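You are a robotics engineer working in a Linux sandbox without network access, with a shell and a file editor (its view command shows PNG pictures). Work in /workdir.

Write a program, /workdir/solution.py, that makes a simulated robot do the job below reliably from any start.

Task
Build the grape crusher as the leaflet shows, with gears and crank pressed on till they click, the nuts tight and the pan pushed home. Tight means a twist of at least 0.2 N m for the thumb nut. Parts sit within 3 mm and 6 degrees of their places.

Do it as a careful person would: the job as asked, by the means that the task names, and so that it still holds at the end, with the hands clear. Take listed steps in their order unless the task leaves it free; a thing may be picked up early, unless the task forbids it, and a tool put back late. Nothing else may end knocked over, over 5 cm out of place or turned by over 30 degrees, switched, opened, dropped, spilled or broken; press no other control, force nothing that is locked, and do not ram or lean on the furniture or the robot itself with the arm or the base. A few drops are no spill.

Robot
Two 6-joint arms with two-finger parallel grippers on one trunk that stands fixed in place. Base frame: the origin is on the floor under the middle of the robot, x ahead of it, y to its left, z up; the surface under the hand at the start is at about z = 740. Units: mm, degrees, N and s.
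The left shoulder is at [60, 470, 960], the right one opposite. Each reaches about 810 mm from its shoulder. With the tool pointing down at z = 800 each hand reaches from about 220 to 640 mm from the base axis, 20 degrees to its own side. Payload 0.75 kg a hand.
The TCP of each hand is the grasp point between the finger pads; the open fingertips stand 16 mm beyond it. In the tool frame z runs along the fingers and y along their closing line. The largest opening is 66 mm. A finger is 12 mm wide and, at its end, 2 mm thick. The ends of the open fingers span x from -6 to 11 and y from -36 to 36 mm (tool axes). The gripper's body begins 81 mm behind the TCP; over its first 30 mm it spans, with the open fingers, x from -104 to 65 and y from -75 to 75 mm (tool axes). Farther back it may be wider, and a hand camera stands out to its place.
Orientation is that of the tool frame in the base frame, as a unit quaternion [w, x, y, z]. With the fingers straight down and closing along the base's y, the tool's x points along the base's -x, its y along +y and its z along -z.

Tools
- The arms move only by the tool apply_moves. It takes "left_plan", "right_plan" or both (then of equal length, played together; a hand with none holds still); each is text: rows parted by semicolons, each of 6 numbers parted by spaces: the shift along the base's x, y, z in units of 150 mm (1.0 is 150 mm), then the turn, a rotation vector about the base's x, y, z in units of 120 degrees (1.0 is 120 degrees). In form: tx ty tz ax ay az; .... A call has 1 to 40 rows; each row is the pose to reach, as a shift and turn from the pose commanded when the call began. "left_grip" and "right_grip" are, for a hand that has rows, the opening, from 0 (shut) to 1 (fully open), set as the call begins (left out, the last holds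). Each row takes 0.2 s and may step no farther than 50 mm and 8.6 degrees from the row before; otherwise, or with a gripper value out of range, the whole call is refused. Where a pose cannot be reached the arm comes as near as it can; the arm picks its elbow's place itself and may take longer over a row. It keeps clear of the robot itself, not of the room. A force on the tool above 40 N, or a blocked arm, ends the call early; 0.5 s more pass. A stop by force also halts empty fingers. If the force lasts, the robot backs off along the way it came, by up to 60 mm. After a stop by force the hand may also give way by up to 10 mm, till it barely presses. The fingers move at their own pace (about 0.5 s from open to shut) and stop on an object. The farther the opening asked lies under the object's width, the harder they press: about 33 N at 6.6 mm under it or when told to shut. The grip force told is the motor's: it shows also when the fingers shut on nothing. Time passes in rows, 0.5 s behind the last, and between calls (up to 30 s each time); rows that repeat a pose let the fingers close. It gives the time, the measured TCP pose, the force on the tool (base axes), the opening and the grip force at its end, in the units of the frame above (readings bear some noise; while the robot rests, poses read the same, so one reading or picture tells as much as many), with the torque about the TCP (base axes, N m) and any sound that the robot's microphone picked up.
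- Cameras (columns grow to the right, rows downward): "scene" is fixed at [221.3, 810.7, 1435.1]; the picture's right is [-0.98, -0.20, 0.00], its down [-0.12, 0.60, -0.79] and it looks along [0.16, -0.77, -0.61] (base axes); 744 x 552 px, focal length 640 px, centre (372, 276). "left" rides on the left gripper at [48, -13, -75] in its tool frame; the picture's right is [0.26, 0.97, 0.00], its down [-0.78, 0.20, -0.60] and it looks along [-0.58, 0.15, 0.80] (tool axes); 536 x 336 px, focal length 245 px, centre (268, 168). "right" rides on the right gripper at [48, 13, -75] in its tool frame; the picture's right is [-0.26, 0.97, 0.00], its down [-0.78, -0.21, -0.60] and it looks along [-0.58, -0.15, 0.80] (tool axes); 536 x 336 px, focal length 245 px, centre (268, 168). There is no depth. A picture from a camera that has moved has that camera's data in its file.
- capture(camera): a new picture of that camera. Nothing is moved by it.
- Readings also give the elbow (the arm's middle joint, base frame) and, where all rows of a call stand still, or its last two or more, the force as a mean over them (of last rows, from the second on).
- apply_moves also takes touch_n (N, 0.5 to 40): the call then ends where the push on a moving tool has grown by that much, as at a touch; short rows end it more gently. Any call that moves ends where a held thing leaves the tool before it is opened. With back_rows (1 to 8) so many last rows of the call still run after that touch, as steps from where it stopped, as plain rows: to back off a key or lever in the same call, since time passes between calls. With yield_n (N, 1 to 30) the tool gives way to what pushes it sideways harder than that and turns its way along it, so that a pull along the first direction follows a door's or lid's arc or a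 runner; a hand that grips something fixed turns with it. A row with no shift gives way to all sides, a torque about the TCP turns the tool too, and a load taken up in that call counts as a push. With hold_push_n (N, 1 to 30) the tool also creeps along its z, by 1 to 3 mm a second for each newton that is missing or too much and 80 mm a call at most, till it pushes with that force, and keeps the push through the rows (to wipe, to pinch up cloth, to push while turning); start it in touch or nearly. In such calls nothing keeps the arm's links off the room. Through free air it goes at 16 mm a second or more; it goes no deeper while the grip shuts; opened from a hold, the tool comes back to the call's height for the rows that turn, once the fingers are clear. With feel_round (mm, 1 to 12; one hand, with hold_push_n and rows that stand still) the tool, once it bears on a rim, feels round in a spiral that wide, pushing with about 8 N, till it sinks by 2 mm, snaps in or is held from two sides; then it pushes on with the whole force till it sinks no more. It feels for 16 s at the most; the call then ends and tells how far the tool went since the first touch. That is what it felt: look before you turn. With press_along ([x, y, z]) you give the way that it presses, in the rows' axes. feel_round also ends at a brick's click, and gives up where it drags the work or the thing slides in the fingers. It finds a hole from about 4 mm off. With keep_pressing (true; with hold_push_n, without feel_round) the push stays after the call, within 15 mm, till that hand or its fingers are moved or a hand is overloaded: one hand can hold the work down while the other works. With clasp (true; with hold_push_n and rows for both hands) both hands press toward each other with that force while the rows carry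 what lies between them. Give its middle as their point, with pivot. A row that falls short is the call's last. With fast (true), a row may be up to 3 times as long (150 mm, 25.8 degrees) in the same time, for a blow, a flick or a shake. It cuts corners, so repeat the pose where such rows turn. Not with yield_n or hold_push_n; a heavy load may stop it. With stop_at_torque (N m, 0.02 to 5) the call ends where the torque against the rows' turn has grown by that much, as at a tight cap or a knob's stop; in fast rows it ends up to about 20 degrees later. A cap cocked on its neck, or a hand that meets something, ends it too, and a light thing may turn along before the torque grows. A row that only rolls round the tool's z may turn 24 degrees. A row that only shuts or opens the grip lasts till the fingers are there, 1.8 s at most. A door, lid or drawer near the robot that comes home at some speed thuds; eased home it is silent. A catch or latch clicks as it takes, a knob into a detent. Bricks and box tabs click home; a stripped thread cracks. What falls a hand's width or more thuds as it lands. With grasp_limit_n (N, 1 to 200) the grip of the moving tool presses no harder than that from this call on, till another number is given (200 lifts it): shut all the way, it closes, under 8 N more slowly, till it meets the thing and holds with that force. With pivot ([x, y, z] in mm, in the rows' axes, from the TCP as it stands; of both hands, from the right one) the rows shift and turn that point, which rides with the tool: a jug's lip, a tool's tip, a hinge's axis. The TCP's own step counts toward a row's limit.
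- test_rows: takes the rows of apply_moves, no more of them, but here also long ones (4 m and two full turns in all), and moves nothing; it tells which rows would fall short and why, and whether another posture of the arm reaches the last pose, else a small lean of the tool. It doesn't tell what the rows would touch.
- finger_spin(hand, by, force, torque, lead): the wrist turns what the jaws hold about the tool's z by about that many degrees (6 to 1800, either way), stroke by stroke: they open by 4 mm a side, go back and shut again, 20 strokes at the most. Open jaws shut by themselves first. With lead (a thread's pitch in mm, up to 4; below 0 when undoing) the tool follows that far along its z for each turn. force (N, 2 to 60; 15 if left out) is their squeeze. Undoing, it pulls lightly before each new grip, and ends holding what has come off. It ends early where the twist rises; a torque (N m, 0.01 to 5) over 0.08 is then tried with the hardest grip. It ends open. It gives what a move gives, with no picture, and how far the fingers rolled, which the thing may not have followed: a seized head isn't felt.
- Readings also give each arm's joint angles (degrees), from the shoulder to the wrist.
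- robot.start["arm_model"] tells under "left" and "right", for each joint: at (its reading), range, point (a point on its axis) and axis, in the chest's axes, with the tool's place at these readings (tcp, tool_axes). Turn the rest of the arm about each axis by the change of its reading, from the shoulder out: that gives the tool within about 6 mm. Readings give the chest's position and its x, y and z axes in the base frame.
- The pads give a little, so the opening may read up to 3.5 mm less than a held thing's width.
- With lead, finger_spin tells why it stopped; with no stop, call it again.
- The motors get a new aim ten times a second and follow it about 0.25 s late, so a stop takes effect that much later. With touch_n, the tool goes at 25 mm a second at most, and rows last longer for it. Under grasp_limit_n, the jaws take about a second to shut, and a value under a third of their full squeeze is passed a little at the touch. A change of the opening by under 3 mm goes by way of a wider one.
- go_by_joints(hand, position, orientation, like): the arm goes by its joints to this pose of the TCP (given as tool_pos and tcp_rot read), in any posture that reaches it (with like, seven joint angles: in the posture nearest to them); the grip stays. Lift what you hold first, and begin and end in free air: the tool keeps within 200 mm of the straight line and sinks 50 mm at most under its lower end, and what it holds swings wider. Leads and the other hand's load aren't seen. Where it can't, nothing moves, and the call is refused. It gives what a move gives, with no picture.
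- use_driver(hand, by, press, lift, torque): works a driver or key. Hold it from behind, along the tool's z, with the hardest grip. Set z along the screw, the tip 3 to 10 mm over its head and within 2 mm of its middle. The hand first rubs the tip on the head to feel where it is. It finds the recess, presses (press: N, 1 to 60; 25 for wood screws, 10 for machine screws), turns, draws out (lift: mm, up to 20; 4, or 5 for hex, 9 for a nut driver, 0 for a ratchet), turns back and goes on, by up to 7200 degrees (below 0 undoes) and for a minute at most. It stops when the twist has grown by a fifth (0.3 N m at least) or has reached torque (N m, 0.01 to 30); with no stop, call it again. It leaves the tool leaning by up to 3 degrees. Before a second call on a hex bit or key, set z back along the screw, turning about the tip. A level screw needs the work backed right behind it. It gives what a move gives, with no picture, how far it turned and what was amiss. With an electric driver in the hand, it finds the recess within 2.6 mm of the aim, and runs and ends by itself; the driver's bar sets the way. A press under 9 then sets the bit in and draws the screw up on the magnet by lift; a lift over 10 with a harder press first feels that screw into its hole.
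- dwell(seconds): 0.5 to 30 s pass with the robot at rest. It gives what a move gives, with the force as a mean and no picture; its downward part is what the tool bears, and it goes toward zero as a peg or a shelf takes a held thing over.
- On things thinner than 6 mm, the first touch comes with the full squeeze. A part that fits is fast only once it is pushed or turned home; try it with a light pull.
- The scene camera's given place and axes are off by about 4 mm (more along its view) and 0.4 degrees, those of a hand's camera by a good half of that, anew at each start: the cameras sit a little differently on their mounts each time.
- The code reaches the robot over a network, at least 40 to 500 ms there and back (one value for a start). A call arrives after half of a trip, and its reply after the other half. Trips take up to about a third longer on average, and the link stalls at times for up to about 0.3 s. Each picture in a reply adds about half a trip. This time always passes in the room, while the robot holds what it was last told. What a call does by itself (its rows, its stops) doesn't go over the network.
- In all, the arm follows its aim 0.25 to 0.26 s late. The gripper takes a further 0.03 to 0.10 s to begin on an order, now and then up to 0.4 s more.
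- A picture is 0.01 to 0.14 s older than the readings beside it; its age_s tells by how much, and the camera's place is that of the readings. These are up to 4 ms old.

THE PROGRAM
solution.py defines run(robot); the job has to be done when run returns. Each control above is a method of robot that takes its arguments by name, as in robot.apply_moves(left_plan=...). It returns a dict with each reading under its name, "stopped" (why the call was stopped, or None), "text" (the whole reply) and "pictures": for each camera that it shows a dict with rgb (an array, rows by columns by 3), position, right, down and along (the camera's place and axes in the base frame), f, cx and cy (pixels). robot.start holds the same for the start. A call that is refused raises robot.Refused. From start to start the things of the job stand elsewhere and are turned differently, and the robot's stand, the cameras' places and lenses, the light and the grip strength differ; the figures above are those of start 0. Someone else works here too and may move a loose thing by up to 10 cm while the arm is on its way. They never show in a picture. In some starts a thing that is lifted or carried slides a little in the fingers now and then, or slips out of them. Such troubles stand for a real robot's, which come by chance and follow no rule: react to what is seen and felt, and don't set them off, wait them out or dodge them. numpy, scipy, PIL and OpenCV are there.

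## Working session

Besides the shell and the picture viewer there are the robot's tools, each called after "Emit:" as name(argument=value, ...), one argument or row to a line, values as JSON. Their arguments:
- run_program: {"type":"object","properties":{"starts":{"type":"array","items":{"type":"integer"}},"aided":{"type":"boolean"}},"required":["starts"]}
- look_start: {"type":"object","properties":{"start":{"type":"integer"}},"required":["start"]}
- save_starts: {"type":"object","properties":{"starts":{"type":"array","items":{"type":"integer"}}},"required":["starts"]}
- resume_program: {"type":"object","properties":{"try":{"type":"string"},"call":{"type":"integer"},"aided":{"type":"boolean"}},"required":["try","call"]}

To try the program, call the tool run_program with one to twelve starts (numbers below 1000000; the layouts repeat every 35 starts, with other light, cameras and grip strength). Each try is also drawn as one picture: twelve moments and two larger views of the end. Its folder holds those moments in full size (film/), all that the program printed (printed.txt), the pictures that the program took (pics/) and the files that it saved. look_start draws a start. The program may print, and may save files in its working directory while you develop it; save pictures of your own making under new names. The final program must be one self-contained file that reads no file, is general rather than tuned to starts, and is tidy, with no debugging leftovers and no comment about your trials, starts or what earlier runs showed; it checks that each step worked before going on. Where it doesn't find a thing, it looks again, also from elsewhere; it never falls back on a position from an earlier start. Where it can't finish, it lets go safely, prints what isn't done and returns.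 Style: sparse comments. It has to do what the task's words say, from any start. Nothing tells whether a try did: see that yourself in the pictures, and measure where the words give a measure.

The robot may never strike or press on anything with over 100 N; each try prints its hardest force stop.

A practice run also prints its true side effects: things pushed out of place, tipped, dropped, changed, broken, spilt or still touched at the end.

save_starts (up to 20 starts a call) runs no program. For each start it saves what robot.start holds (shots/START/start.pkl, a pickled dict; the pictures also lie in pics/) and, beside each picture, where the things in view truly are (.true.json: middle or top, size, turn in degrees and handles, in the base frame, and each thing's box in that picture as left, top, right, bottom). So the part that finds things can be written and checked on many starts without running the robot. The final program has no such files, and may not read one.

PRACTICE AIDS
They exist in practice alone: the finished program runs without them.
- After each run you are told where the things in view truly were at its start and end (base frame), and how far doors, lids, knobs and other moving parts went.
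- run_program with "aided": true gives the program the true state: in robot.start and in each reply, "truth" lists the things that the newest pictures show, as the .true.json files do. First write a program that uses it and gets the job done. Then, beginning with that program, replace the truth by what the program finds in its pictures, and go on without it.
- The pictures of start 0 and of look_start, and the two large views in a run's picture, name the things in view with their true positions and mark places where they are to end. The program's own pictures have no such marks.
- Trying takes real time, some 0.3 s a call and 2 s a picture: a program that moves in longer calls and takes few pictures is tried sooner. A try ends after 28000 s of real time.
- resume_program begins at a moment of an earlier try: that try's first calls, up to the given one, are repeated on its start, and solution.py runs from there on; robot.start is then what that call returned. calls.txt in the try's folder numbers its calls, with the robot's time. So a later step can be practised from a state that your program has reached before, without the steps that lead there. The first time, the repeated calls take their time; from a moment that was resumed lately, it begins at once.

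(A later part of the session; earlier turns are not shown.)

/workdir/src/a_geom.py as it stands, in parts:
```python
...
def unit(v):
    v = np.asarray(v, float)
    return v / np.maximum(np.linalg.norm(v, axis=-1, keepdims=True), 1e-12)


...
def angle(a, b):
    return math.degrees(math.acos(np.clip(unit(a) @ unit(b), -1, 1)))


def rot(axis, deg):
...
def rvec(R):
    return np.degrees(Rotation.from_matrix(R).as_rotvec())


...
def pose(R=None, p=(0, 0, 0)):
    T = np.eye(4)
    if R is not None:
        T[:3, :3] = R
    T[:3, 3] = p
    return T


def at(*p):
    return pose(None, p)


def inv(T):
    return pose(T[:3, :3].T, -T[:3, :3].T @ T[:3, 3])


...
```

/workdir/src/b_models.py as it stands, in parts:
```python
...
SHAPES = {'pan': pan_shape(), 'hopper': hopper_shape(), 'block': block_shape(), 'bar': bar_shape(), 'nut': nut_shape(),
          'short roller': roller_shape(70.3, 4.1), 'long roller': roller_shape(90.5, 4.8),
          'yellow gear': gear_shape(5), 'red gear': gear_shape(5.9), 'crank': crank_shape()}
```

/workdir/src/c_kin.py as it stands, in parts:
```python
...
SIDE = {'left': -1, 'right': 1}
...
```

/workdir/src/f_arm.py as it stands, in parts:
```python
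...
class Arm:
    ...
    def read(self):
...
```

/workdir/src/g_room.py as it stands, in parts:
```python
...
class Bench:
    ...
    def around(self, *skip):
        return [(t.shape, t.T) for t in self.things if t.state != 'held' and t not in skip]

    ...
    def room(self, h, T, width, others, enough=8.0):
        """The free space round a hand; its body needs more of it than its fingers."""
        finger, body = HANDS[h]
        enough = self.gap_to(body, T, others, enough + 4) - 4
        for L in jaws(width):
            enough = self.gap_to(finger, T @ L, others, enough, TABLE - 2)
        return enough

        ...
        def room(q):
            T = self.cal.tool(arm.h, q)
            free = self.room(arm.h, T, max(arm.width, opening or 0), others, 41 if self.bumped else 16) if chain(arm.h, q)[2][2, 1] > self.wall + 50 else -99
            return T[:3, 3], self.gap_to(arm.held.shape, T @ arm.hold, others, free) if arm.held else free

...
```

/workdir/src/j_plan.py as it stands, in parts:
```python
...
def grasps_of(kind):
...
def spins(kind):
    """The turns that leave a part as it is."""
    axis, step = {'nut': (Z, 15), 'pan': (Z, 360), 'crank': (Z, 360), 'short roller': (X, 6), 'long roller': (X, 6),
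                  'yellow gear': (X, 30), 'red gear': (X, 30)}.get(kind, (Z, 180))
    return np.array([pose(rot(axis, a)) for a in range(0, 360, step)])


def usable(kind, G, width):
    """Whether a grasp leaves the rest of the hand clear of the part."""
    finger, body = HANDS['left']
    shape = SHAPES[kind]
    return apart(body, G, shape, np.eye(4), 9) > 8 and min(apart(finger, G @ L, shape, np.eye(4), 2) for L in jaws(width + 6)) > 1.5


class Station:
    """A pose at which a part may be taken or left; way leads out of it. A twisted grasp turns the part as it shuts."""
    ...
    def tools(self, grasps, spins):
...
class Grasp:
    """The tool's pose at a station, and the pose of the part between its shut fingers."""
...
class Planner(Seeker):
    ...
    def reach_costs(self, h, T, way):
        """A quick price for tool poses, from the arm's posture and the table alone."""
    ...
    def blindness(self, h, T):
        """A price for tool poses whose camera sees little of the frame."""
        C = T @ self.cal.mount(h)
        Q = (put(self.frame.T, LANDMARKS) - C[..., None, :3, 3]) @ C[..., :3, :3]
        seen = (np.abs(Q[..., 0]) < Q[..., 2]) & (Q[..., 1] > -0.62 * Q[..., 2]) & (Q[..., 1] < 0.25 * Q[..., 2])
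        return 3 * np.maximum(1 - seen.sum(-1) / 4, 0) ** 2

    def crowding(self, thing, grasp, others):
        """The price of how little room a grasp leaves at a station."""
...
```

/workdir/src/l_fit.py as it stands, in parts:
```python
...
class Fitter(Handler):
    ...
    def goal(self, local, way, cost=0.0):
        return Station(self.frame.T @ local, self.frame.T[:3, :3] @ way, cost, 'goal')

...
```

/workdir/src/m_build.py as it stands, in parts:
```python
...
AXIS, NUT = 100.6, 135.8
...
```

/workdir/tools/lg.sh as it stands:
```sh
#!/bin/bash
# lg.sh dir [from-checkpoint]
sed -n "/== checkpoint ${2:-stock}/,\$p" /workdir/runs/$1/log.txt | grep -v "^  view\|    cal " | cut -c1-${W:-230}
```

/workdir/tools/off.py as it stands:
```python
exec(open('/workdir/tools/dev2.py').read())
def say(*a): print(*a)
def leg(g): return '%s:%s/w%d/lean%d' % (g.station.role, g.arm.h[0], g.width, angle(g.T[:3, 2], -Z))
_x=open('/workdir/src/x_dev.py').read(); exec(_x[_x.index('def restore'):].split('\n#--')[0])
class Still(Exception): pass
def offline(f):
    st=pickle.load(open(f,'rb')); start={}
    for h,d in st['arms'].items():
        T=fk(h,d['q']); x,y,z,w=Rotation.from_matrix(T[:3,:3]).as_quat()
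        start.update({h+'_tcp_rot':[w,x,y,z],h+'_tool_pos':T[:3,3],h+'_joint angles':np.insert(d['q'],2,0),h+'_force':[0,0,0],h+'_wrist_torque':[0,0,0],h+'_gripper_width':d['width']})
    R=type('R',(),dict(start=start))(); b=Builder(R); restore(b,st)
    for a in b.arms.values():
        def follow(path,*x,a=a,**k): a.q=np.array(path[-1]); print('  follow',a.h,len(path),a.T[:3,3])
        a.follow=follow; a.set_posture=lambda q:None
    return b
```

```bash
cd /workdir && cat > /tmp/d6.py <<'E'
exec(open('/workdir/tools/off.py').read())
b=offline('/workdir/runs/034_start9/ck_yellow.pkl')
import glob
red=[t for t in b.things if t.kind=='red gear'][0]
yel=[t for t in b.things if t.kind=='yellow gear'][0]
print(b.frame.T[:3,3], rvec(b.frame.T[:3,:3]), rvec(yel.local[:3,:3]))
ph=15 - math.degrees(math.atan2(yel.local[2, 1], yel.local[1, 1]))
kind='red gear'
gl=[g for g in grasps_of(kind) if usable(kind,*g[:2])]
S=spins(kind); G=np.array([g[0] for g in gl]); others=b.around(red)
print(len(gl), ph)
for name,st in [('start',Station(red.T,red.way,0,'start'))]+[('goal%d'%d,b.goal(pose(rot(X, ph+d), [-65.7, -21, AXIS]), -(37.2) * X)) for d in (0,8,-8,15)]:
  for h in SIDE:
    T=st.tools(G,S); c=b.reach_costs(h,T,st.way)
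    out=[]
    for k,n in np.argwhere(np.isfinite(c)):
        g=Grasp(b.arms[h],T[k,n],gl[k][1],st,T[k,n]@inv(G[k]))
        cr=b.crowding(red,g,others)
        if np.isfinite(cr):
            R=inv(st.T)[:3,:3]@g.T[:3,:3] if 0 else b.frame.T[:3,:3].T@g.T[:3,:3]
            out.append((c[k,n]+cr,k,c[k,n],cr,b.blindness(h,at(*st.way)@g.T), round(math.degrees(math.asin(np.clip(G[k][0,2],-1,1)))), round(math.degrees(math.atan2(R[2,1],R[1,1]))), b.room(h,g.T,g.width+g.spare,others)))
    out.sort()
    print(name,h,len(out))
    for o in out[:6]: print('    ',np.round(o,1))
E
python /tmp/d6.py
```

```text
[534.46  -0.23 740.  ] [0.   0.   0.11] [-24.61   0.34  -0.13]
20 39.61050400666946
start left 0
start right 35
     [ 0. 18.  0.  0.  3.  0. 15.  8.]
     [ 0.2 16.   0.2  0.   3.  10.  15.   8. ]
     [  0.2  18.    0.    0.2   3.    0.  -15.    5. ]
     [  0.2  16.    0.2   0.1   3.   10.  -15.    6.1]
     [  0.3  15.    0.1   0.1   3.   20.  165.    5.7]
     [  0.3  17.    0.1   0.2   3.   10.  165.    5.3]
goal0 left 8
     [  1.7   5.    1.1   0.5   0.   70.  115.    3.3]
     [  2.1   4.    1.7   0.4   0.   70.  -95.    3.6]
     [  2.1   7.    1.5   0.6   0.   60.  115.    2.9]
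     [ 2.1  5.   1.7  0.4  0.  70.  85.   3.6]
     [  2.3   4.    1.8   0.5   0.   70.  -65.    3.3]
     [  2.9   6.    2.1   0.8   0.   60.  -65.    2.1]
goal0 right 10
     [   1.7    5.     1.1    0.5    0.    70.  -125.     3.3]
     [   2.1    7.     1.4    0.7    0.    60.  -125.     2.7]
     [ 2.1  4.   1.7  0.4  0.  70.  85.   3.8]
     [  2.2   5.    1.7   0.5   0.   70.  115.    3.3]
     [  2.2   5.    1.7   0.6   0.   70.  -95.    3.1]
     [ 2.6 14.   1.6  1.   0.  20.  55.   1.5]
goal8 left 7
     [ 2.   5.   1.5  0.5  0.  70.  93.   3.5]
     [  2.    4.    1.5   0.5   0.   70.  -87.    3.5]
     [  2.    5.    1.    1.    0.   70.  123.    1.4]
     [  2.4   7.    1.2   1.2   0.   60.  123.    0.9]
     [  2.7   6.    2.2   0.6   0.   60.  -87.    3.1]
     [ 2.8  7.   2.1  0.7  0.  60.  93.   2.6]
goal8 right 10
     [   1.8    5.     1.3    0.5    0.    70.  -117.     3.6]
     [ 2.3  4.   1.8  0.5  0.  70.  93.   3.5]
     [  2.3   5.    1.8   0.5   0.   70.  -87.    3.3]
     [  2.3   5.    1.3   1.    0.   70.  123.    1.4]
     [ 2.4 14.   1.5  1.   0.  20.  63.   1.6]
     [ 2.5  4.   2.1  0.4  0.  70.  63.   3.7]
goal-8 left 8
     [  1.7   5.    1.3   0.5   0.   70.  107.    3.5]
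     [  2.1   4.    1.6   0.5   0.   70.  -73.    3.5]
     [   2.2    4.     1.8    0.4    0.    70.  -103.     3.8]
     [  2.4   7.    1.8   0.7   0.   60.  107.    2.7]
     [ 2.5  5.   2.   0.5  0.  70.  77.   3.3]
     [  2.6   6.    2.    0.6   0.   60.  -73.    3.1]
goal-8 right 15
     [   1.7    5.     1.     0.7    0.    70.  -133.     2.5]
     [   1.8    7.     1.1    0.7    0.    60.  -133.     2.6]
     [   2.1    5.     1.6    0.5    0.    70.  -103.     3.4]
     [ 2.2  4.   1.8  0.4  0.  70.  77.   3.9]
     [  2.4   4.    1.9   0.5   0.   70.  107.    3.5]
     [   2.4    9.     1.6    0.9    0.    50.  -133.     1.9]
goal15 left 6
     [  1.9   5.    1.4   0.5   0.   70.  100.    3.5]
     [  2.    4.    1.5   0.5   0.   70.  -80.    3.5]
     [  2.6   6.    2.1   0.6   0.   60.  -80.    3.1]
     [  2.6   7.    2.    0.7   0.   60.  100.    2.6]
     [ 3.   5.   2.4  0.6  0.  70.  70.   3.1]
     [   3.     4.     2.     1.     0.    70.  -110.     3.7]
goal15 right 10
     [   1.9    5.     1.4    0.5    0.    70.  -110.     3.4]
     [ 2.3  4.   1.9  0.4  0.  70.  70.   3.8]
     [  2.4   4.    1.9   0.5   0.   70.  100.    3.4]
     [  2.4   5.    1.9   0.5   0.   70.  -80.    3.3]
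     [ 2.6 14.   1.7  0.9  0.  20.  70.   1.7]
     [   2.7    7.     2.     0.7    0.    60.  -110.     2.5]
```

```bash
cd /workdir && cat tools/sv.py | head -30; grep -n "best_plan.*\(roller\|gear\) loose" -B2 -A3 runs/034_start9/log.txt | grep view | head; python tools/sv.py 034_start9 8 10 12 14 16 18 -p
```

```text
"sv.py dir n1 n2 ... : sheet of saved views with the believed things drawn"
exec(open('/workdir/tools/dev2.py').read())
d=sys.argv[1]; ims=[]; plain='-p' in sys.argv; s=float(os.environ.get('S',1.3))
ALL={**SHAPES,**FIXTURES,'leaflet':LEAFLET}
for n in [a for a in sys.argv[2:] if a!='-p']:
    v=loadv('/workdir/runs/%s/v%03d.pkl'%(d,int(n))); r=v.rec
    items=[(ALL[k],T) for k,st,T in r['things'] if st!='held' and k in SHAPES]
    if r['hold']: items.append((SHAPES[r['hold'][0]],v.cal.tool(v.hand,v.q)@r['hold'][1]))
    im=cv2.resize(v.rgb,None,fx=s,fy=s,interpolation=cv2.INTER_CUBIC)
    if not plain:
        for sh,T in items:
            i,_=sh.seen(put(inv(T),v.eye)); P=put(T,sh.P[i]); P=P[put(inv(v.T),P)[:,2]>10]
            for u,w in (v.project(P)+.5)*s-.5:
                if 0<=u<im.shape[1]-1 and 0<=w<im.shape[0]-1: im[int(round(w)),int(round(u))]=(255,0,255)
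    im=np.ascontiguousarray(im[::-1,::-1]); cv2.putText(im,str(n),(5,20),0,.6,(255,255,0),2); ims.append(im)
c=int(os.environ.get('C',2))
while len(ims)%c: ims.append(ims[0]*0)
Image.fromarray(np.vstack([np.hstack(ims[i:i+c]) for i in range(0,len(ims),c)])).save('/tmp/o.png')
229-  view 78 right t 593.40 call 282
245-  view 84 right t 635.30 call 310
319-  view 111 right t 840.20 call 425
343-  view 118 right t 885.80 call 455
```

View /workdir/start0/pics/000_scene.png

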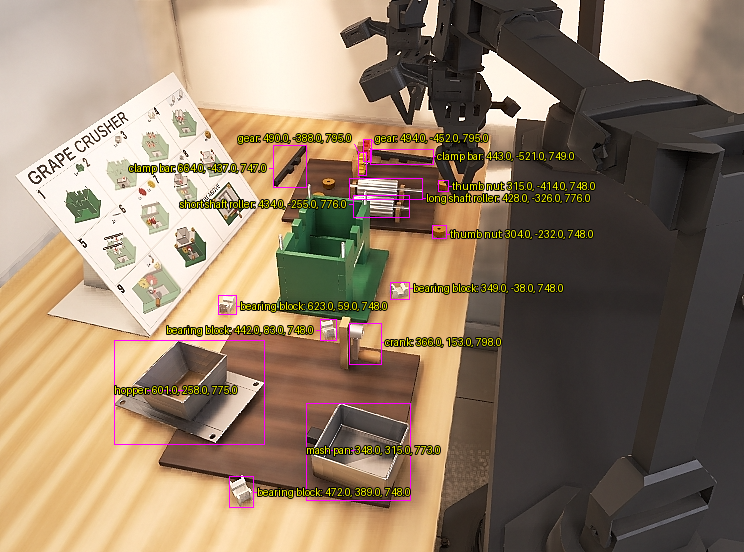

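```bash
cd /workdir && S=1.1 C=3 python tools/sv.py 034_start9 7 9 12 78 111 118 -p
```

```text
(no output)
```

View /tmp/o.png

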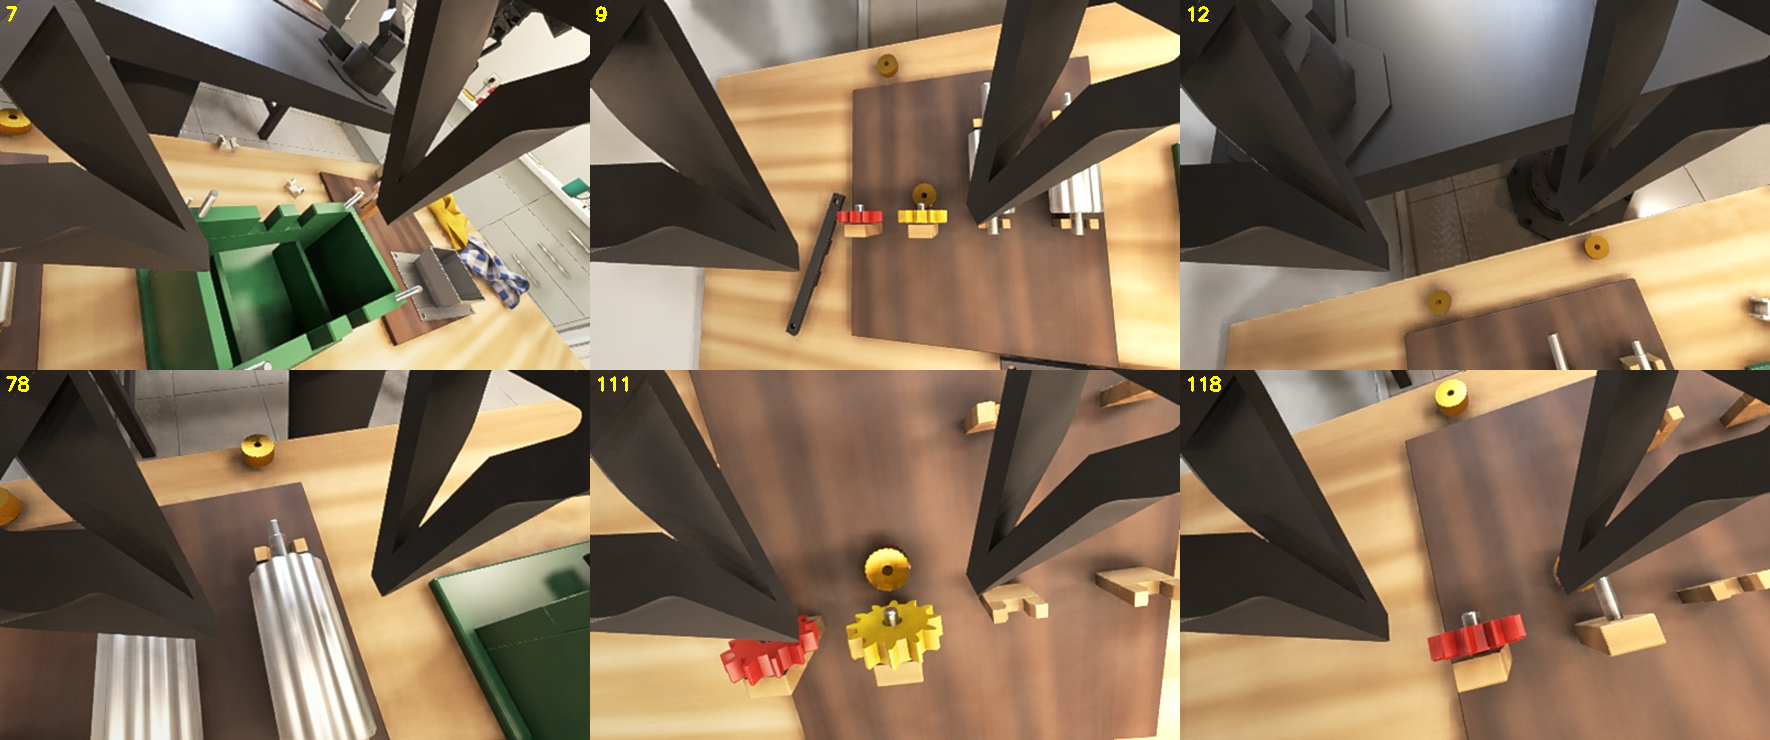

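```bash
cd /workdir && for d in runs/0[23]*_start*; do n=$(grep -c "close_on" $d/log.txt 2>/dev/null); s=$(grep -c "STOP.*left the tool" $d/log.txt 2>/dev/null); [ "${n:-0}" -gt 0 ] && echo -n "${d#runs/}:$n/$s  "; done; echo; grep -h -B4 "STOP.*left the tool" runs/0[23]*_start*/log.txt | grep -v "cal \|view" | cut -c1-200 | head -50
```

```text
020_start10:3/0  020_start14:1/0  020_start16:3/0  020_start17:2/0  020_start3:2/0  020_start9:2/0  021_start10:3/0  021_start14:12/0  021_start16:4/0  021_start17:3/0  021_start3:3/0  021_start9:11/0  025_start14:1/0  028_start9:2/0  033_start0:6/0  033_start14:8/0  033_start17:9/0  033_start9:14/0  034_start0:2/0  034_start1:4/0  034_start12:1/0  034_start13:2/0  034_start14:1/0  034_start17:3/0  034_start2:4/2  034_start32:2/0  034_start5:2/0  034_start7:3/0  034_start9:15/0  
6 w 23.40 e [ 0.25 -2.45 -0.02 -0.05 -0.3   0.53] F [1.4 0.4 1.4] M [ 0.15 -0.22  0.07] tip [-51.49 -80.29 134.82] [-50.9  -80.83 133.94] [([478.0, -80.0, 877.0], -163.0, 0)] None
7 w 24.20 e [-0.05 -2.02 -0.68 -0.02  0.67  1.07] F [ 8.8  8.3 -0.4] M [-0.07  0.03  0.51] tip [-50.54 -80.06 135.69] [-50.54 -77.82 134.94] [([478.0, -80.0, 876.0], -63.0, 0)] None
  STOP apply_moves stopped in row 17 (right hand): the held thing left the tool; the commanded pose is now the measured one
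--
  close_on pan width 17.30 of 16 miss [-0.51  1.3  -2.24] 
    hold pan sup 0.63 size 548 change [ 0.91 -0.05 -0.2  -2.42 -0.13  1.07] width 17.30
  best_plan pan held [368.06 345.93 772.16] 0.53 [('start:l/w16/l19', 'goal:l/w16/l17')] 
  STOP apply_moves stopped in row 9 (left hand): the held thing left the tool; the commanded pose is now the measured one
--
  close_on pan width 17.50 of 16 miss [ 0.98 -0.64 -0.78] 
  best_plan pan held [371.87 322.44 771.98] 0.50 [('start:l/w16/l19', 'goal:l/w16/l17')] 
  STOP apply_moves stopped in row 15 (left hand): the held thing left the tool; the commanded pose is now the measured one
```

```bash
cd /workdir && grep -h "best_plan pan held\|hold pan" runs/03[34]_start*/log.txt /dev/null -H | cut -c6-170 | awk '!s[$1 $3]++ || /hold pan/' | head -40; W=170 tools/lg.sh 034_start2 | head -24; W=170 tools/lg.sh 034_start17 | head -12
```

```text
033_start0/log.txt:  best_plan pan held [338.55 319.25 770.75] 1.02 [('start:l/w2/l9', 'goal:l/w2/l9')] 
033_start14/log.txt:  best_plan pan held [415.79 363.96 771.31] 0.40 [('start:l/w2/l1', 'goal:l/w2/l1')] 
033_start14/log.txt:    hold pan sup 0.82 size 513 change [-0.2   0.5   0.38 -0.58 -0.1   1.96] width 2.40
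033_start17/log.txt:    hold pan sup 0.60 size 611 change [ 1.57 -0.84 -0.87 -0.71  0.06  0.02] width 17.50
033_start17/log.txt:    hold pan sup 0.54 size 611 change [ 0.37 -0.02  0.13  1.93 -0.66 -1.22] width 17.50
033_start17/log.txt:    hold pan sup 0.65 size 596 change [-0.75 -4.06  0.46 -0.91 -0.51 -5.42] width 17.50
033_start17/log.txt:    hold pan sup 0.65 size 396 change [-0.34 -6.2   0.43 -1.73 -0.37 -5.54] width 17.50
033_start9/log.txt:    hold pan sup 0.60 size 597 change [-0.13  0.45  0.47 -0.92 -0.45  0.75] width 17.70
033_start9/log.txt:    hold pan sup 0.66 size 625 change [-0.02 -2.11 -0.24  1.89  0.16 -2.85] width 17.40
033_start9/log.txt:    hold pan sup 0.66 size 622 change [ 0.11 -3.06 -0.35 -0.37  0.11 -4.38] width 17.70
033_start9/log.txt:    hold pan sup 0.70 size 437 change [ 0.36 -5.69  0.11 -1.82 -0.07 -4.82] width 17.70
034_start0/log.txt:  best_plan pan held [338.61 318.75 770.8 ] 0.96 [('start:l/w2/l9', 'goal:l/w2/l9')] 
034_start1/log.txt:  best_plan pan held [352.04 224.5  772.23] 4.84 [('start:l/w16/l19', 'table:l/w16/l19'), ('table:r/w2/l0', 'goal:r/w2/l1')] 
034_start1/log.txt:    hold pan sup 0.74 size 997 change [-0.46  0.43  0.02  0.4   0.03 -2.19] width 2.30
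034_start13/log.txt:  best_plan pan held [399.65 340.04 772.  ] 1.47 [('start:l/w16/l29', 'goal:l/w16/l28')] 
034_start13/log.txt:    hold pan sup 0.75 size 488 change [ 0.03 -3.82  0.1   0.02 -0.16 -4.85] width 17.40
034_start13/log.txt:    hold pan sup 0.69 size 484 change [ 0.44 -5.43 -0.   -2.   -0.24 -6.06] width 17.40
034_start13/log.txt:    hold pan sup 0.68 size 637 change [ 0.31  2.07  0.6   0.69 -0.72  2.38] width 17.40
034_start14/log.txt:  best_plan pan held [416.68 363.25 771.3 ] 0.31 [('start:l/w2/l1', 'goal:l/w2/l2')] 
034_start17/log.txt:    hold pan sup 0.62 size 583 change [ 2.91 -1.03 -0.38  0.47 -0.33 -2.04] width 17.70
034_start2/log.txt:    hold pan sup 0.63 size 548 change [ 0.91 -0.05 -0.2  -2.42 -0.13  1.07] width 17.30
034_start2/log.txt:    hold pan sup 0.65 size 399 change [-0.77 -5.39 -0.35  1.67  0.42 -8.63] width 17.40
034_start2/log.txt:    hold pan sup 0.66 size 361 change [-0.95 -5.91 -0.23 -1.28  0.3  -6.49] width 17.60
034_start32/log.txt:  best_plan pan held [359.87 413.84 772.39] 0.87 [('start:l/w2/l2', 'goal:l/w2/l1')] 
034_start5/log.txt:  best_plan pan held [371.69 343.9  771.62] 3.73 [('start:l/w16/l9', 'table:l/w16/l10'), ('table:r/w2/l0', 'goal:r/w2/l1')] 
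034_start7/log.txt:  best_plan pan held [382.35 376.5  768.1 ] 3.73 [('start:l/w2/l7', 'table:l/w2/l10'), ('table:r/w2/l0', 'goal:r/w2/l1')] 
034_start9/log.txt:  best_plan pan held [369.01 468.83 770.71] 0.45 [('start:l/w16/l20', 'goal:l/w16/l18')] 
034_start9/log.txt:    hold pan sup 0.69 size 431 change [ 0.01 -5.24  0.09  1.07 -0.29 -6.97] width 17.40
== checkpoint stock call 45 t 108.30
  inspect ('block',) [303.61 -17.02 747.55] -> block [303.44 -17.27 747.68] [0.01 0.   1.  ] 0.62 0.80 
  best_plan block loose [303.44 -17.27 747.68] 0.00 [('start:l/w18/l0', 'table:l/w18/l0')] 
  close_on block width 17.40 of 18 miss [-0.4   0.63 -1.43] 
  best_plan block held [304.24 -17.53 748.27] 0.47 [('start:l/w18/l0', 'table:l/w18/l1')] 
  set_down done t 152.20 
  inspect ('pan',) [368.67 347.76 769.91] -> pan [368.28 347.65 770.9 ] [0.01 0.   1.  ] 0.73 0.81 
  best_plan pan loose [368.28 347.65 770.9 ] 1.04 [('start:l/w16/l20', 'goal:l/w16/l17')] 
  close_on pan width 17.30 of 16 miss [-0.51  1.3  -2.24] 
    hold pan sup 0.63 size 548 change [ 0.91 -0.05 -0.2  -2.42 -0.13  1.07] width 17.30
  best_plan pan held [368.06 345.93 772.16] 0.53 [('start:l/w16/l19', 'goal:l/w16/l17')] 
  STOP apply_moves stopped in row 9 (left hand): the held thing left the tool; the commanded pose is now the measured one
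TROUBLE pan the left arm was stopped on its way: stopped in row 9 (left hand): the held thing left the tool; the commanded pose is now the measured one
  ! see_hold fails, width 0.00
  ! regain a pan has gone astray
TROUBLE pan a pan has gone astray
  regain done t 176.40 
  inspect ('pan',) [372.89 322.39 770.17] -> pan [372.22 322.9  770.63] [-0.   -0.01  1.  ] 0.69 0.84 
  best_plan pan loose [372.22 322.9  770.63] 1.00 [('start:l/w16/l19', 'goal:l/w16/l17')] 
  close_on pan width 17.50 of 16 miss [ 0.98 -0.64 -0.78] 
  best_plan pan held [371.87 322.44 771.98] 0.50 [('start:l/w16/l19', 'goal:l/w16/l17')] 
  STOP apply_moves stopped in row 15 (left hand): the held thing left the tool; the commanded pose is now the measured one
  TEXT 97 heard: thud
TROUBLE pan the left arm was stopped on its way: stopped in row 15 (left hand): the held thing left the tool; the commanded pose is now the measured one
== checkpoint stock call 54 t 145.10
  inspect ('block',) [362.39  20.41 749.33] -> block [362.74  20.36 747.33] [ 0.01 -0.01  1.  ] 0.46 0.71 
  best_plan block loose [362.74  20.36 747.33] 0.27 [('start:l/w18/l0', 'table:l/w18/l0')] 
  close_on block width 17.10 of 18 miss [ 0.22 -0.96 -1.36] 
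  best_plan block held [364.22  20.63 748.6 ] 0.34 [('start:l/w18/l0', 'table:l/w18/l0')] 
  set_down done t 218.50 
  inspect ('pan',) [430.33 318.96 771.76] -> pan [430.71 318.23 770.93] [-0.   -0.02  1.  ] 0.77 0.83 
  best_plan pan loose [430.71 318.23 770.93] 0.58 [('start:l/w16/l10', 'goal:l/w16/l7')] 
  ! close_on the fingers did not close on a pan as they should
TROUBLE pan the fingers did not close on a pan as they should
  regain done t 242.20 
  inspect ('pan',) [430.9  318.09 771.53] -> pan [430.86 317.35 769.84] [0.   0.01 1.  ] 0.70 0.80 
```

```bash
cd /workdir && cat >> /tmp/d6.py <<'E'
print('---- per class')
sts=[Station(red.T,red.way,0,'start'), b.goal(pose(rot(X, ph), [-65.7, -21, AXIS]), -(37.2) * X)]
for k in range(len(gl)):
    row=[]
    for st in sts:
        T=st.tools(G,S); c=b.reach_costs('right',T,st.way)
        best=(np.inf,np.inf,0,0)
        for n in np.flatnonzero(np.isfinite(c[k])):
            g=Grasp(b.arms['right'],T[k,n],gl[k][1],st,T[k,n]@inv(G[k]))
            cr=b.crowding(red,g,others)
            rm=b.room('right',g.T,g.width+g.spare,others)
            best=min(best,(c[k,n]+cr,-rm,c[k,n],angle(g.T[:3,2],-Z)))
        row+=list(best)
    print(k,round(math.degrees(math.asin(np.clip(G[k][0,2],-1,1)))),np.round(row,1))
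E
python /tmp/d6.py | sed -n '/per class/,$p'
```

```text
---- per class
0 90 [ inf  inf  0.   0.   inf -5.9  1.2 90. ]
1 90 [ inf  inf  0.   0.   inf -5.9  1.2 90. ]
2 80 [ inf  inf  0.   0.   inf -4.7  1.3 89.1]
3 80 [ inf  inf  0.   0.   inf -4.7  1.2 89.1]
4 70 [ inf  1.7  3.4 76.   2.1 -3.8  1.7 88.2]
5 70 [ inf  inf  0.   0.   1.7 -3.3  1.1 78.6]
6 60 [ 2.6 -6.2  2.6 69.3  3.1 -2.9  2.5 73.2]
7 60 [ inf  5.   1.1 69.3  2.1 -2.7  1.4 73.2]
8 50 [ 2.  -4.7  1.8 63.   inf  2.7  2.5 54.2]
9 50 [ 0.7 -6.2  0.6 63.   inf  2.4  0.5 54.2]
10 40 [ 1.8 -6.4  1.7 57.2  inf  1.9  2.4 45.9]
11 40 [ 0.8 -8.   0.8 42.3  inf  2.1  1.  45.9]
12 30 [ 1.  -6.1  0.9 52.2  inf  1.5  1.8 38.1]
13 30 [ 0.5 -6.1  0.4 52.2  inf  1.6  1.  38.1]
14 20 [ 0.7 -5.8  0.6 24.8  2.6 -1.5  1.6 57. ]
15 20 [ 0.3 -5.7  0.1 24.8  2.7 -1.1  1.6 57. ]
16 10 [ 0.2 -8.   0.2 18.   inf  4.3  0.2 26.4]
17 10 [ 0.3 -5.3  0.1 18.   inf  1.9  0.1 26.4]
18 0 [ 0.  -8.   0.  15.   inf  5.9  1.1 84.6]
19 0 [ 0.5 -4.7  0.2 45.   inf  5.8  1.1 84.6]
```

```bash
cd /workdir && cp -r src old/src_ctx8 && cat tools/ed.py && cat > /tmp/c1.py <<'E'
exec(open('/workdir/tools/dev2.py').read())
for kind,com in (('crank',np.array([-1.5,0,-14.])),('crank',np.array([-5,0,-22.])),('hopper',np.array([0,0,10.])),('pan',np.array([-2,0,-7.]))):
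    V=SHAPES[kind].V; H=ConvexHull(V)
    eq=H.equations; d=-(eq[:,:3]@com+eq[:,3])
    # roll down to local minima of the height
    from scipy.optimize import minimize
    rng=np.random.default_rng(0); out=[]
    for u in unit(rng.normal(size=(300,3))):
        f=lambda u:-((V-com)@unit(u)).min()
        for s in (.2,.1,.05,.02,.01):
            for _ in range(12):
                C=unit(u+rng.normal(size=(30,3))*s); h=-((V-com)@C.T).min(0)
                if h.min()<f(u): u=C[h.argmin()]
        for o in out:
            if angle(o[0],u)<8: o[1]+=1;break
        else: out.append([u,1,f(u)])
    print(kind,com); [print('  ',np.round(u,2),n,round(h,1)) for u,n,h in sorted(out,key=lambda o:-o[1])[:9]]
E
python /tmp/c1.py
```

```text
def sub(f, a, b, n=1):
    f = '/workdir/src/' + f + '.py'; s = open(f).read()
    assert a in s, (f, a)
    open(f, 'w').write(s.replace(a, b, n))
def between(f, a, z, b):
    f = '/workdir/src/' + f + '.py'; s = open(f).read(); i = s.index(a); j = s.index(z, i) if z else len(s)
    open(f, 'w').write(s[:i] + b + s[j:])
crank [ -1.5   0.  -14. ]
   [-0.   -1.    0.04] 113 10.0
   [0.   1.   0.04] 104 10.0
   [-0.99 -0.    0.11] 78 10.3
   [ 0.89 -0.06 -0.46] 5 18.2
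crank [ -5.   0. -22.]
   [-0.   -1.    0.04] 122 9.7
   [-0.    1.    0.04] 119 9.7
   [-0.99 -0.    0.11] 58 12.9
   [ 0.89 -0.06 -0.46] 1 18.8
hopper [ 0.  0. 10.]
   [ 0. -0.  1.] 131 10.1
   [ 0.  0. -1.] 111 37.8
   [-0.98  0.   -0.22] 35 53.7
   [ 0.98  0.   -0.22] 23 53.8
pan [-2.  0. -7.]
   [ 0. -0.  1.] 149 14.7
   [-0. -0. -1.] 84 28.6
   [-0.  1. -0.] 26 44.4
   [-0. -1.  0.] 23 44.4
   [-1. -0.  0.] 18 51.8
```

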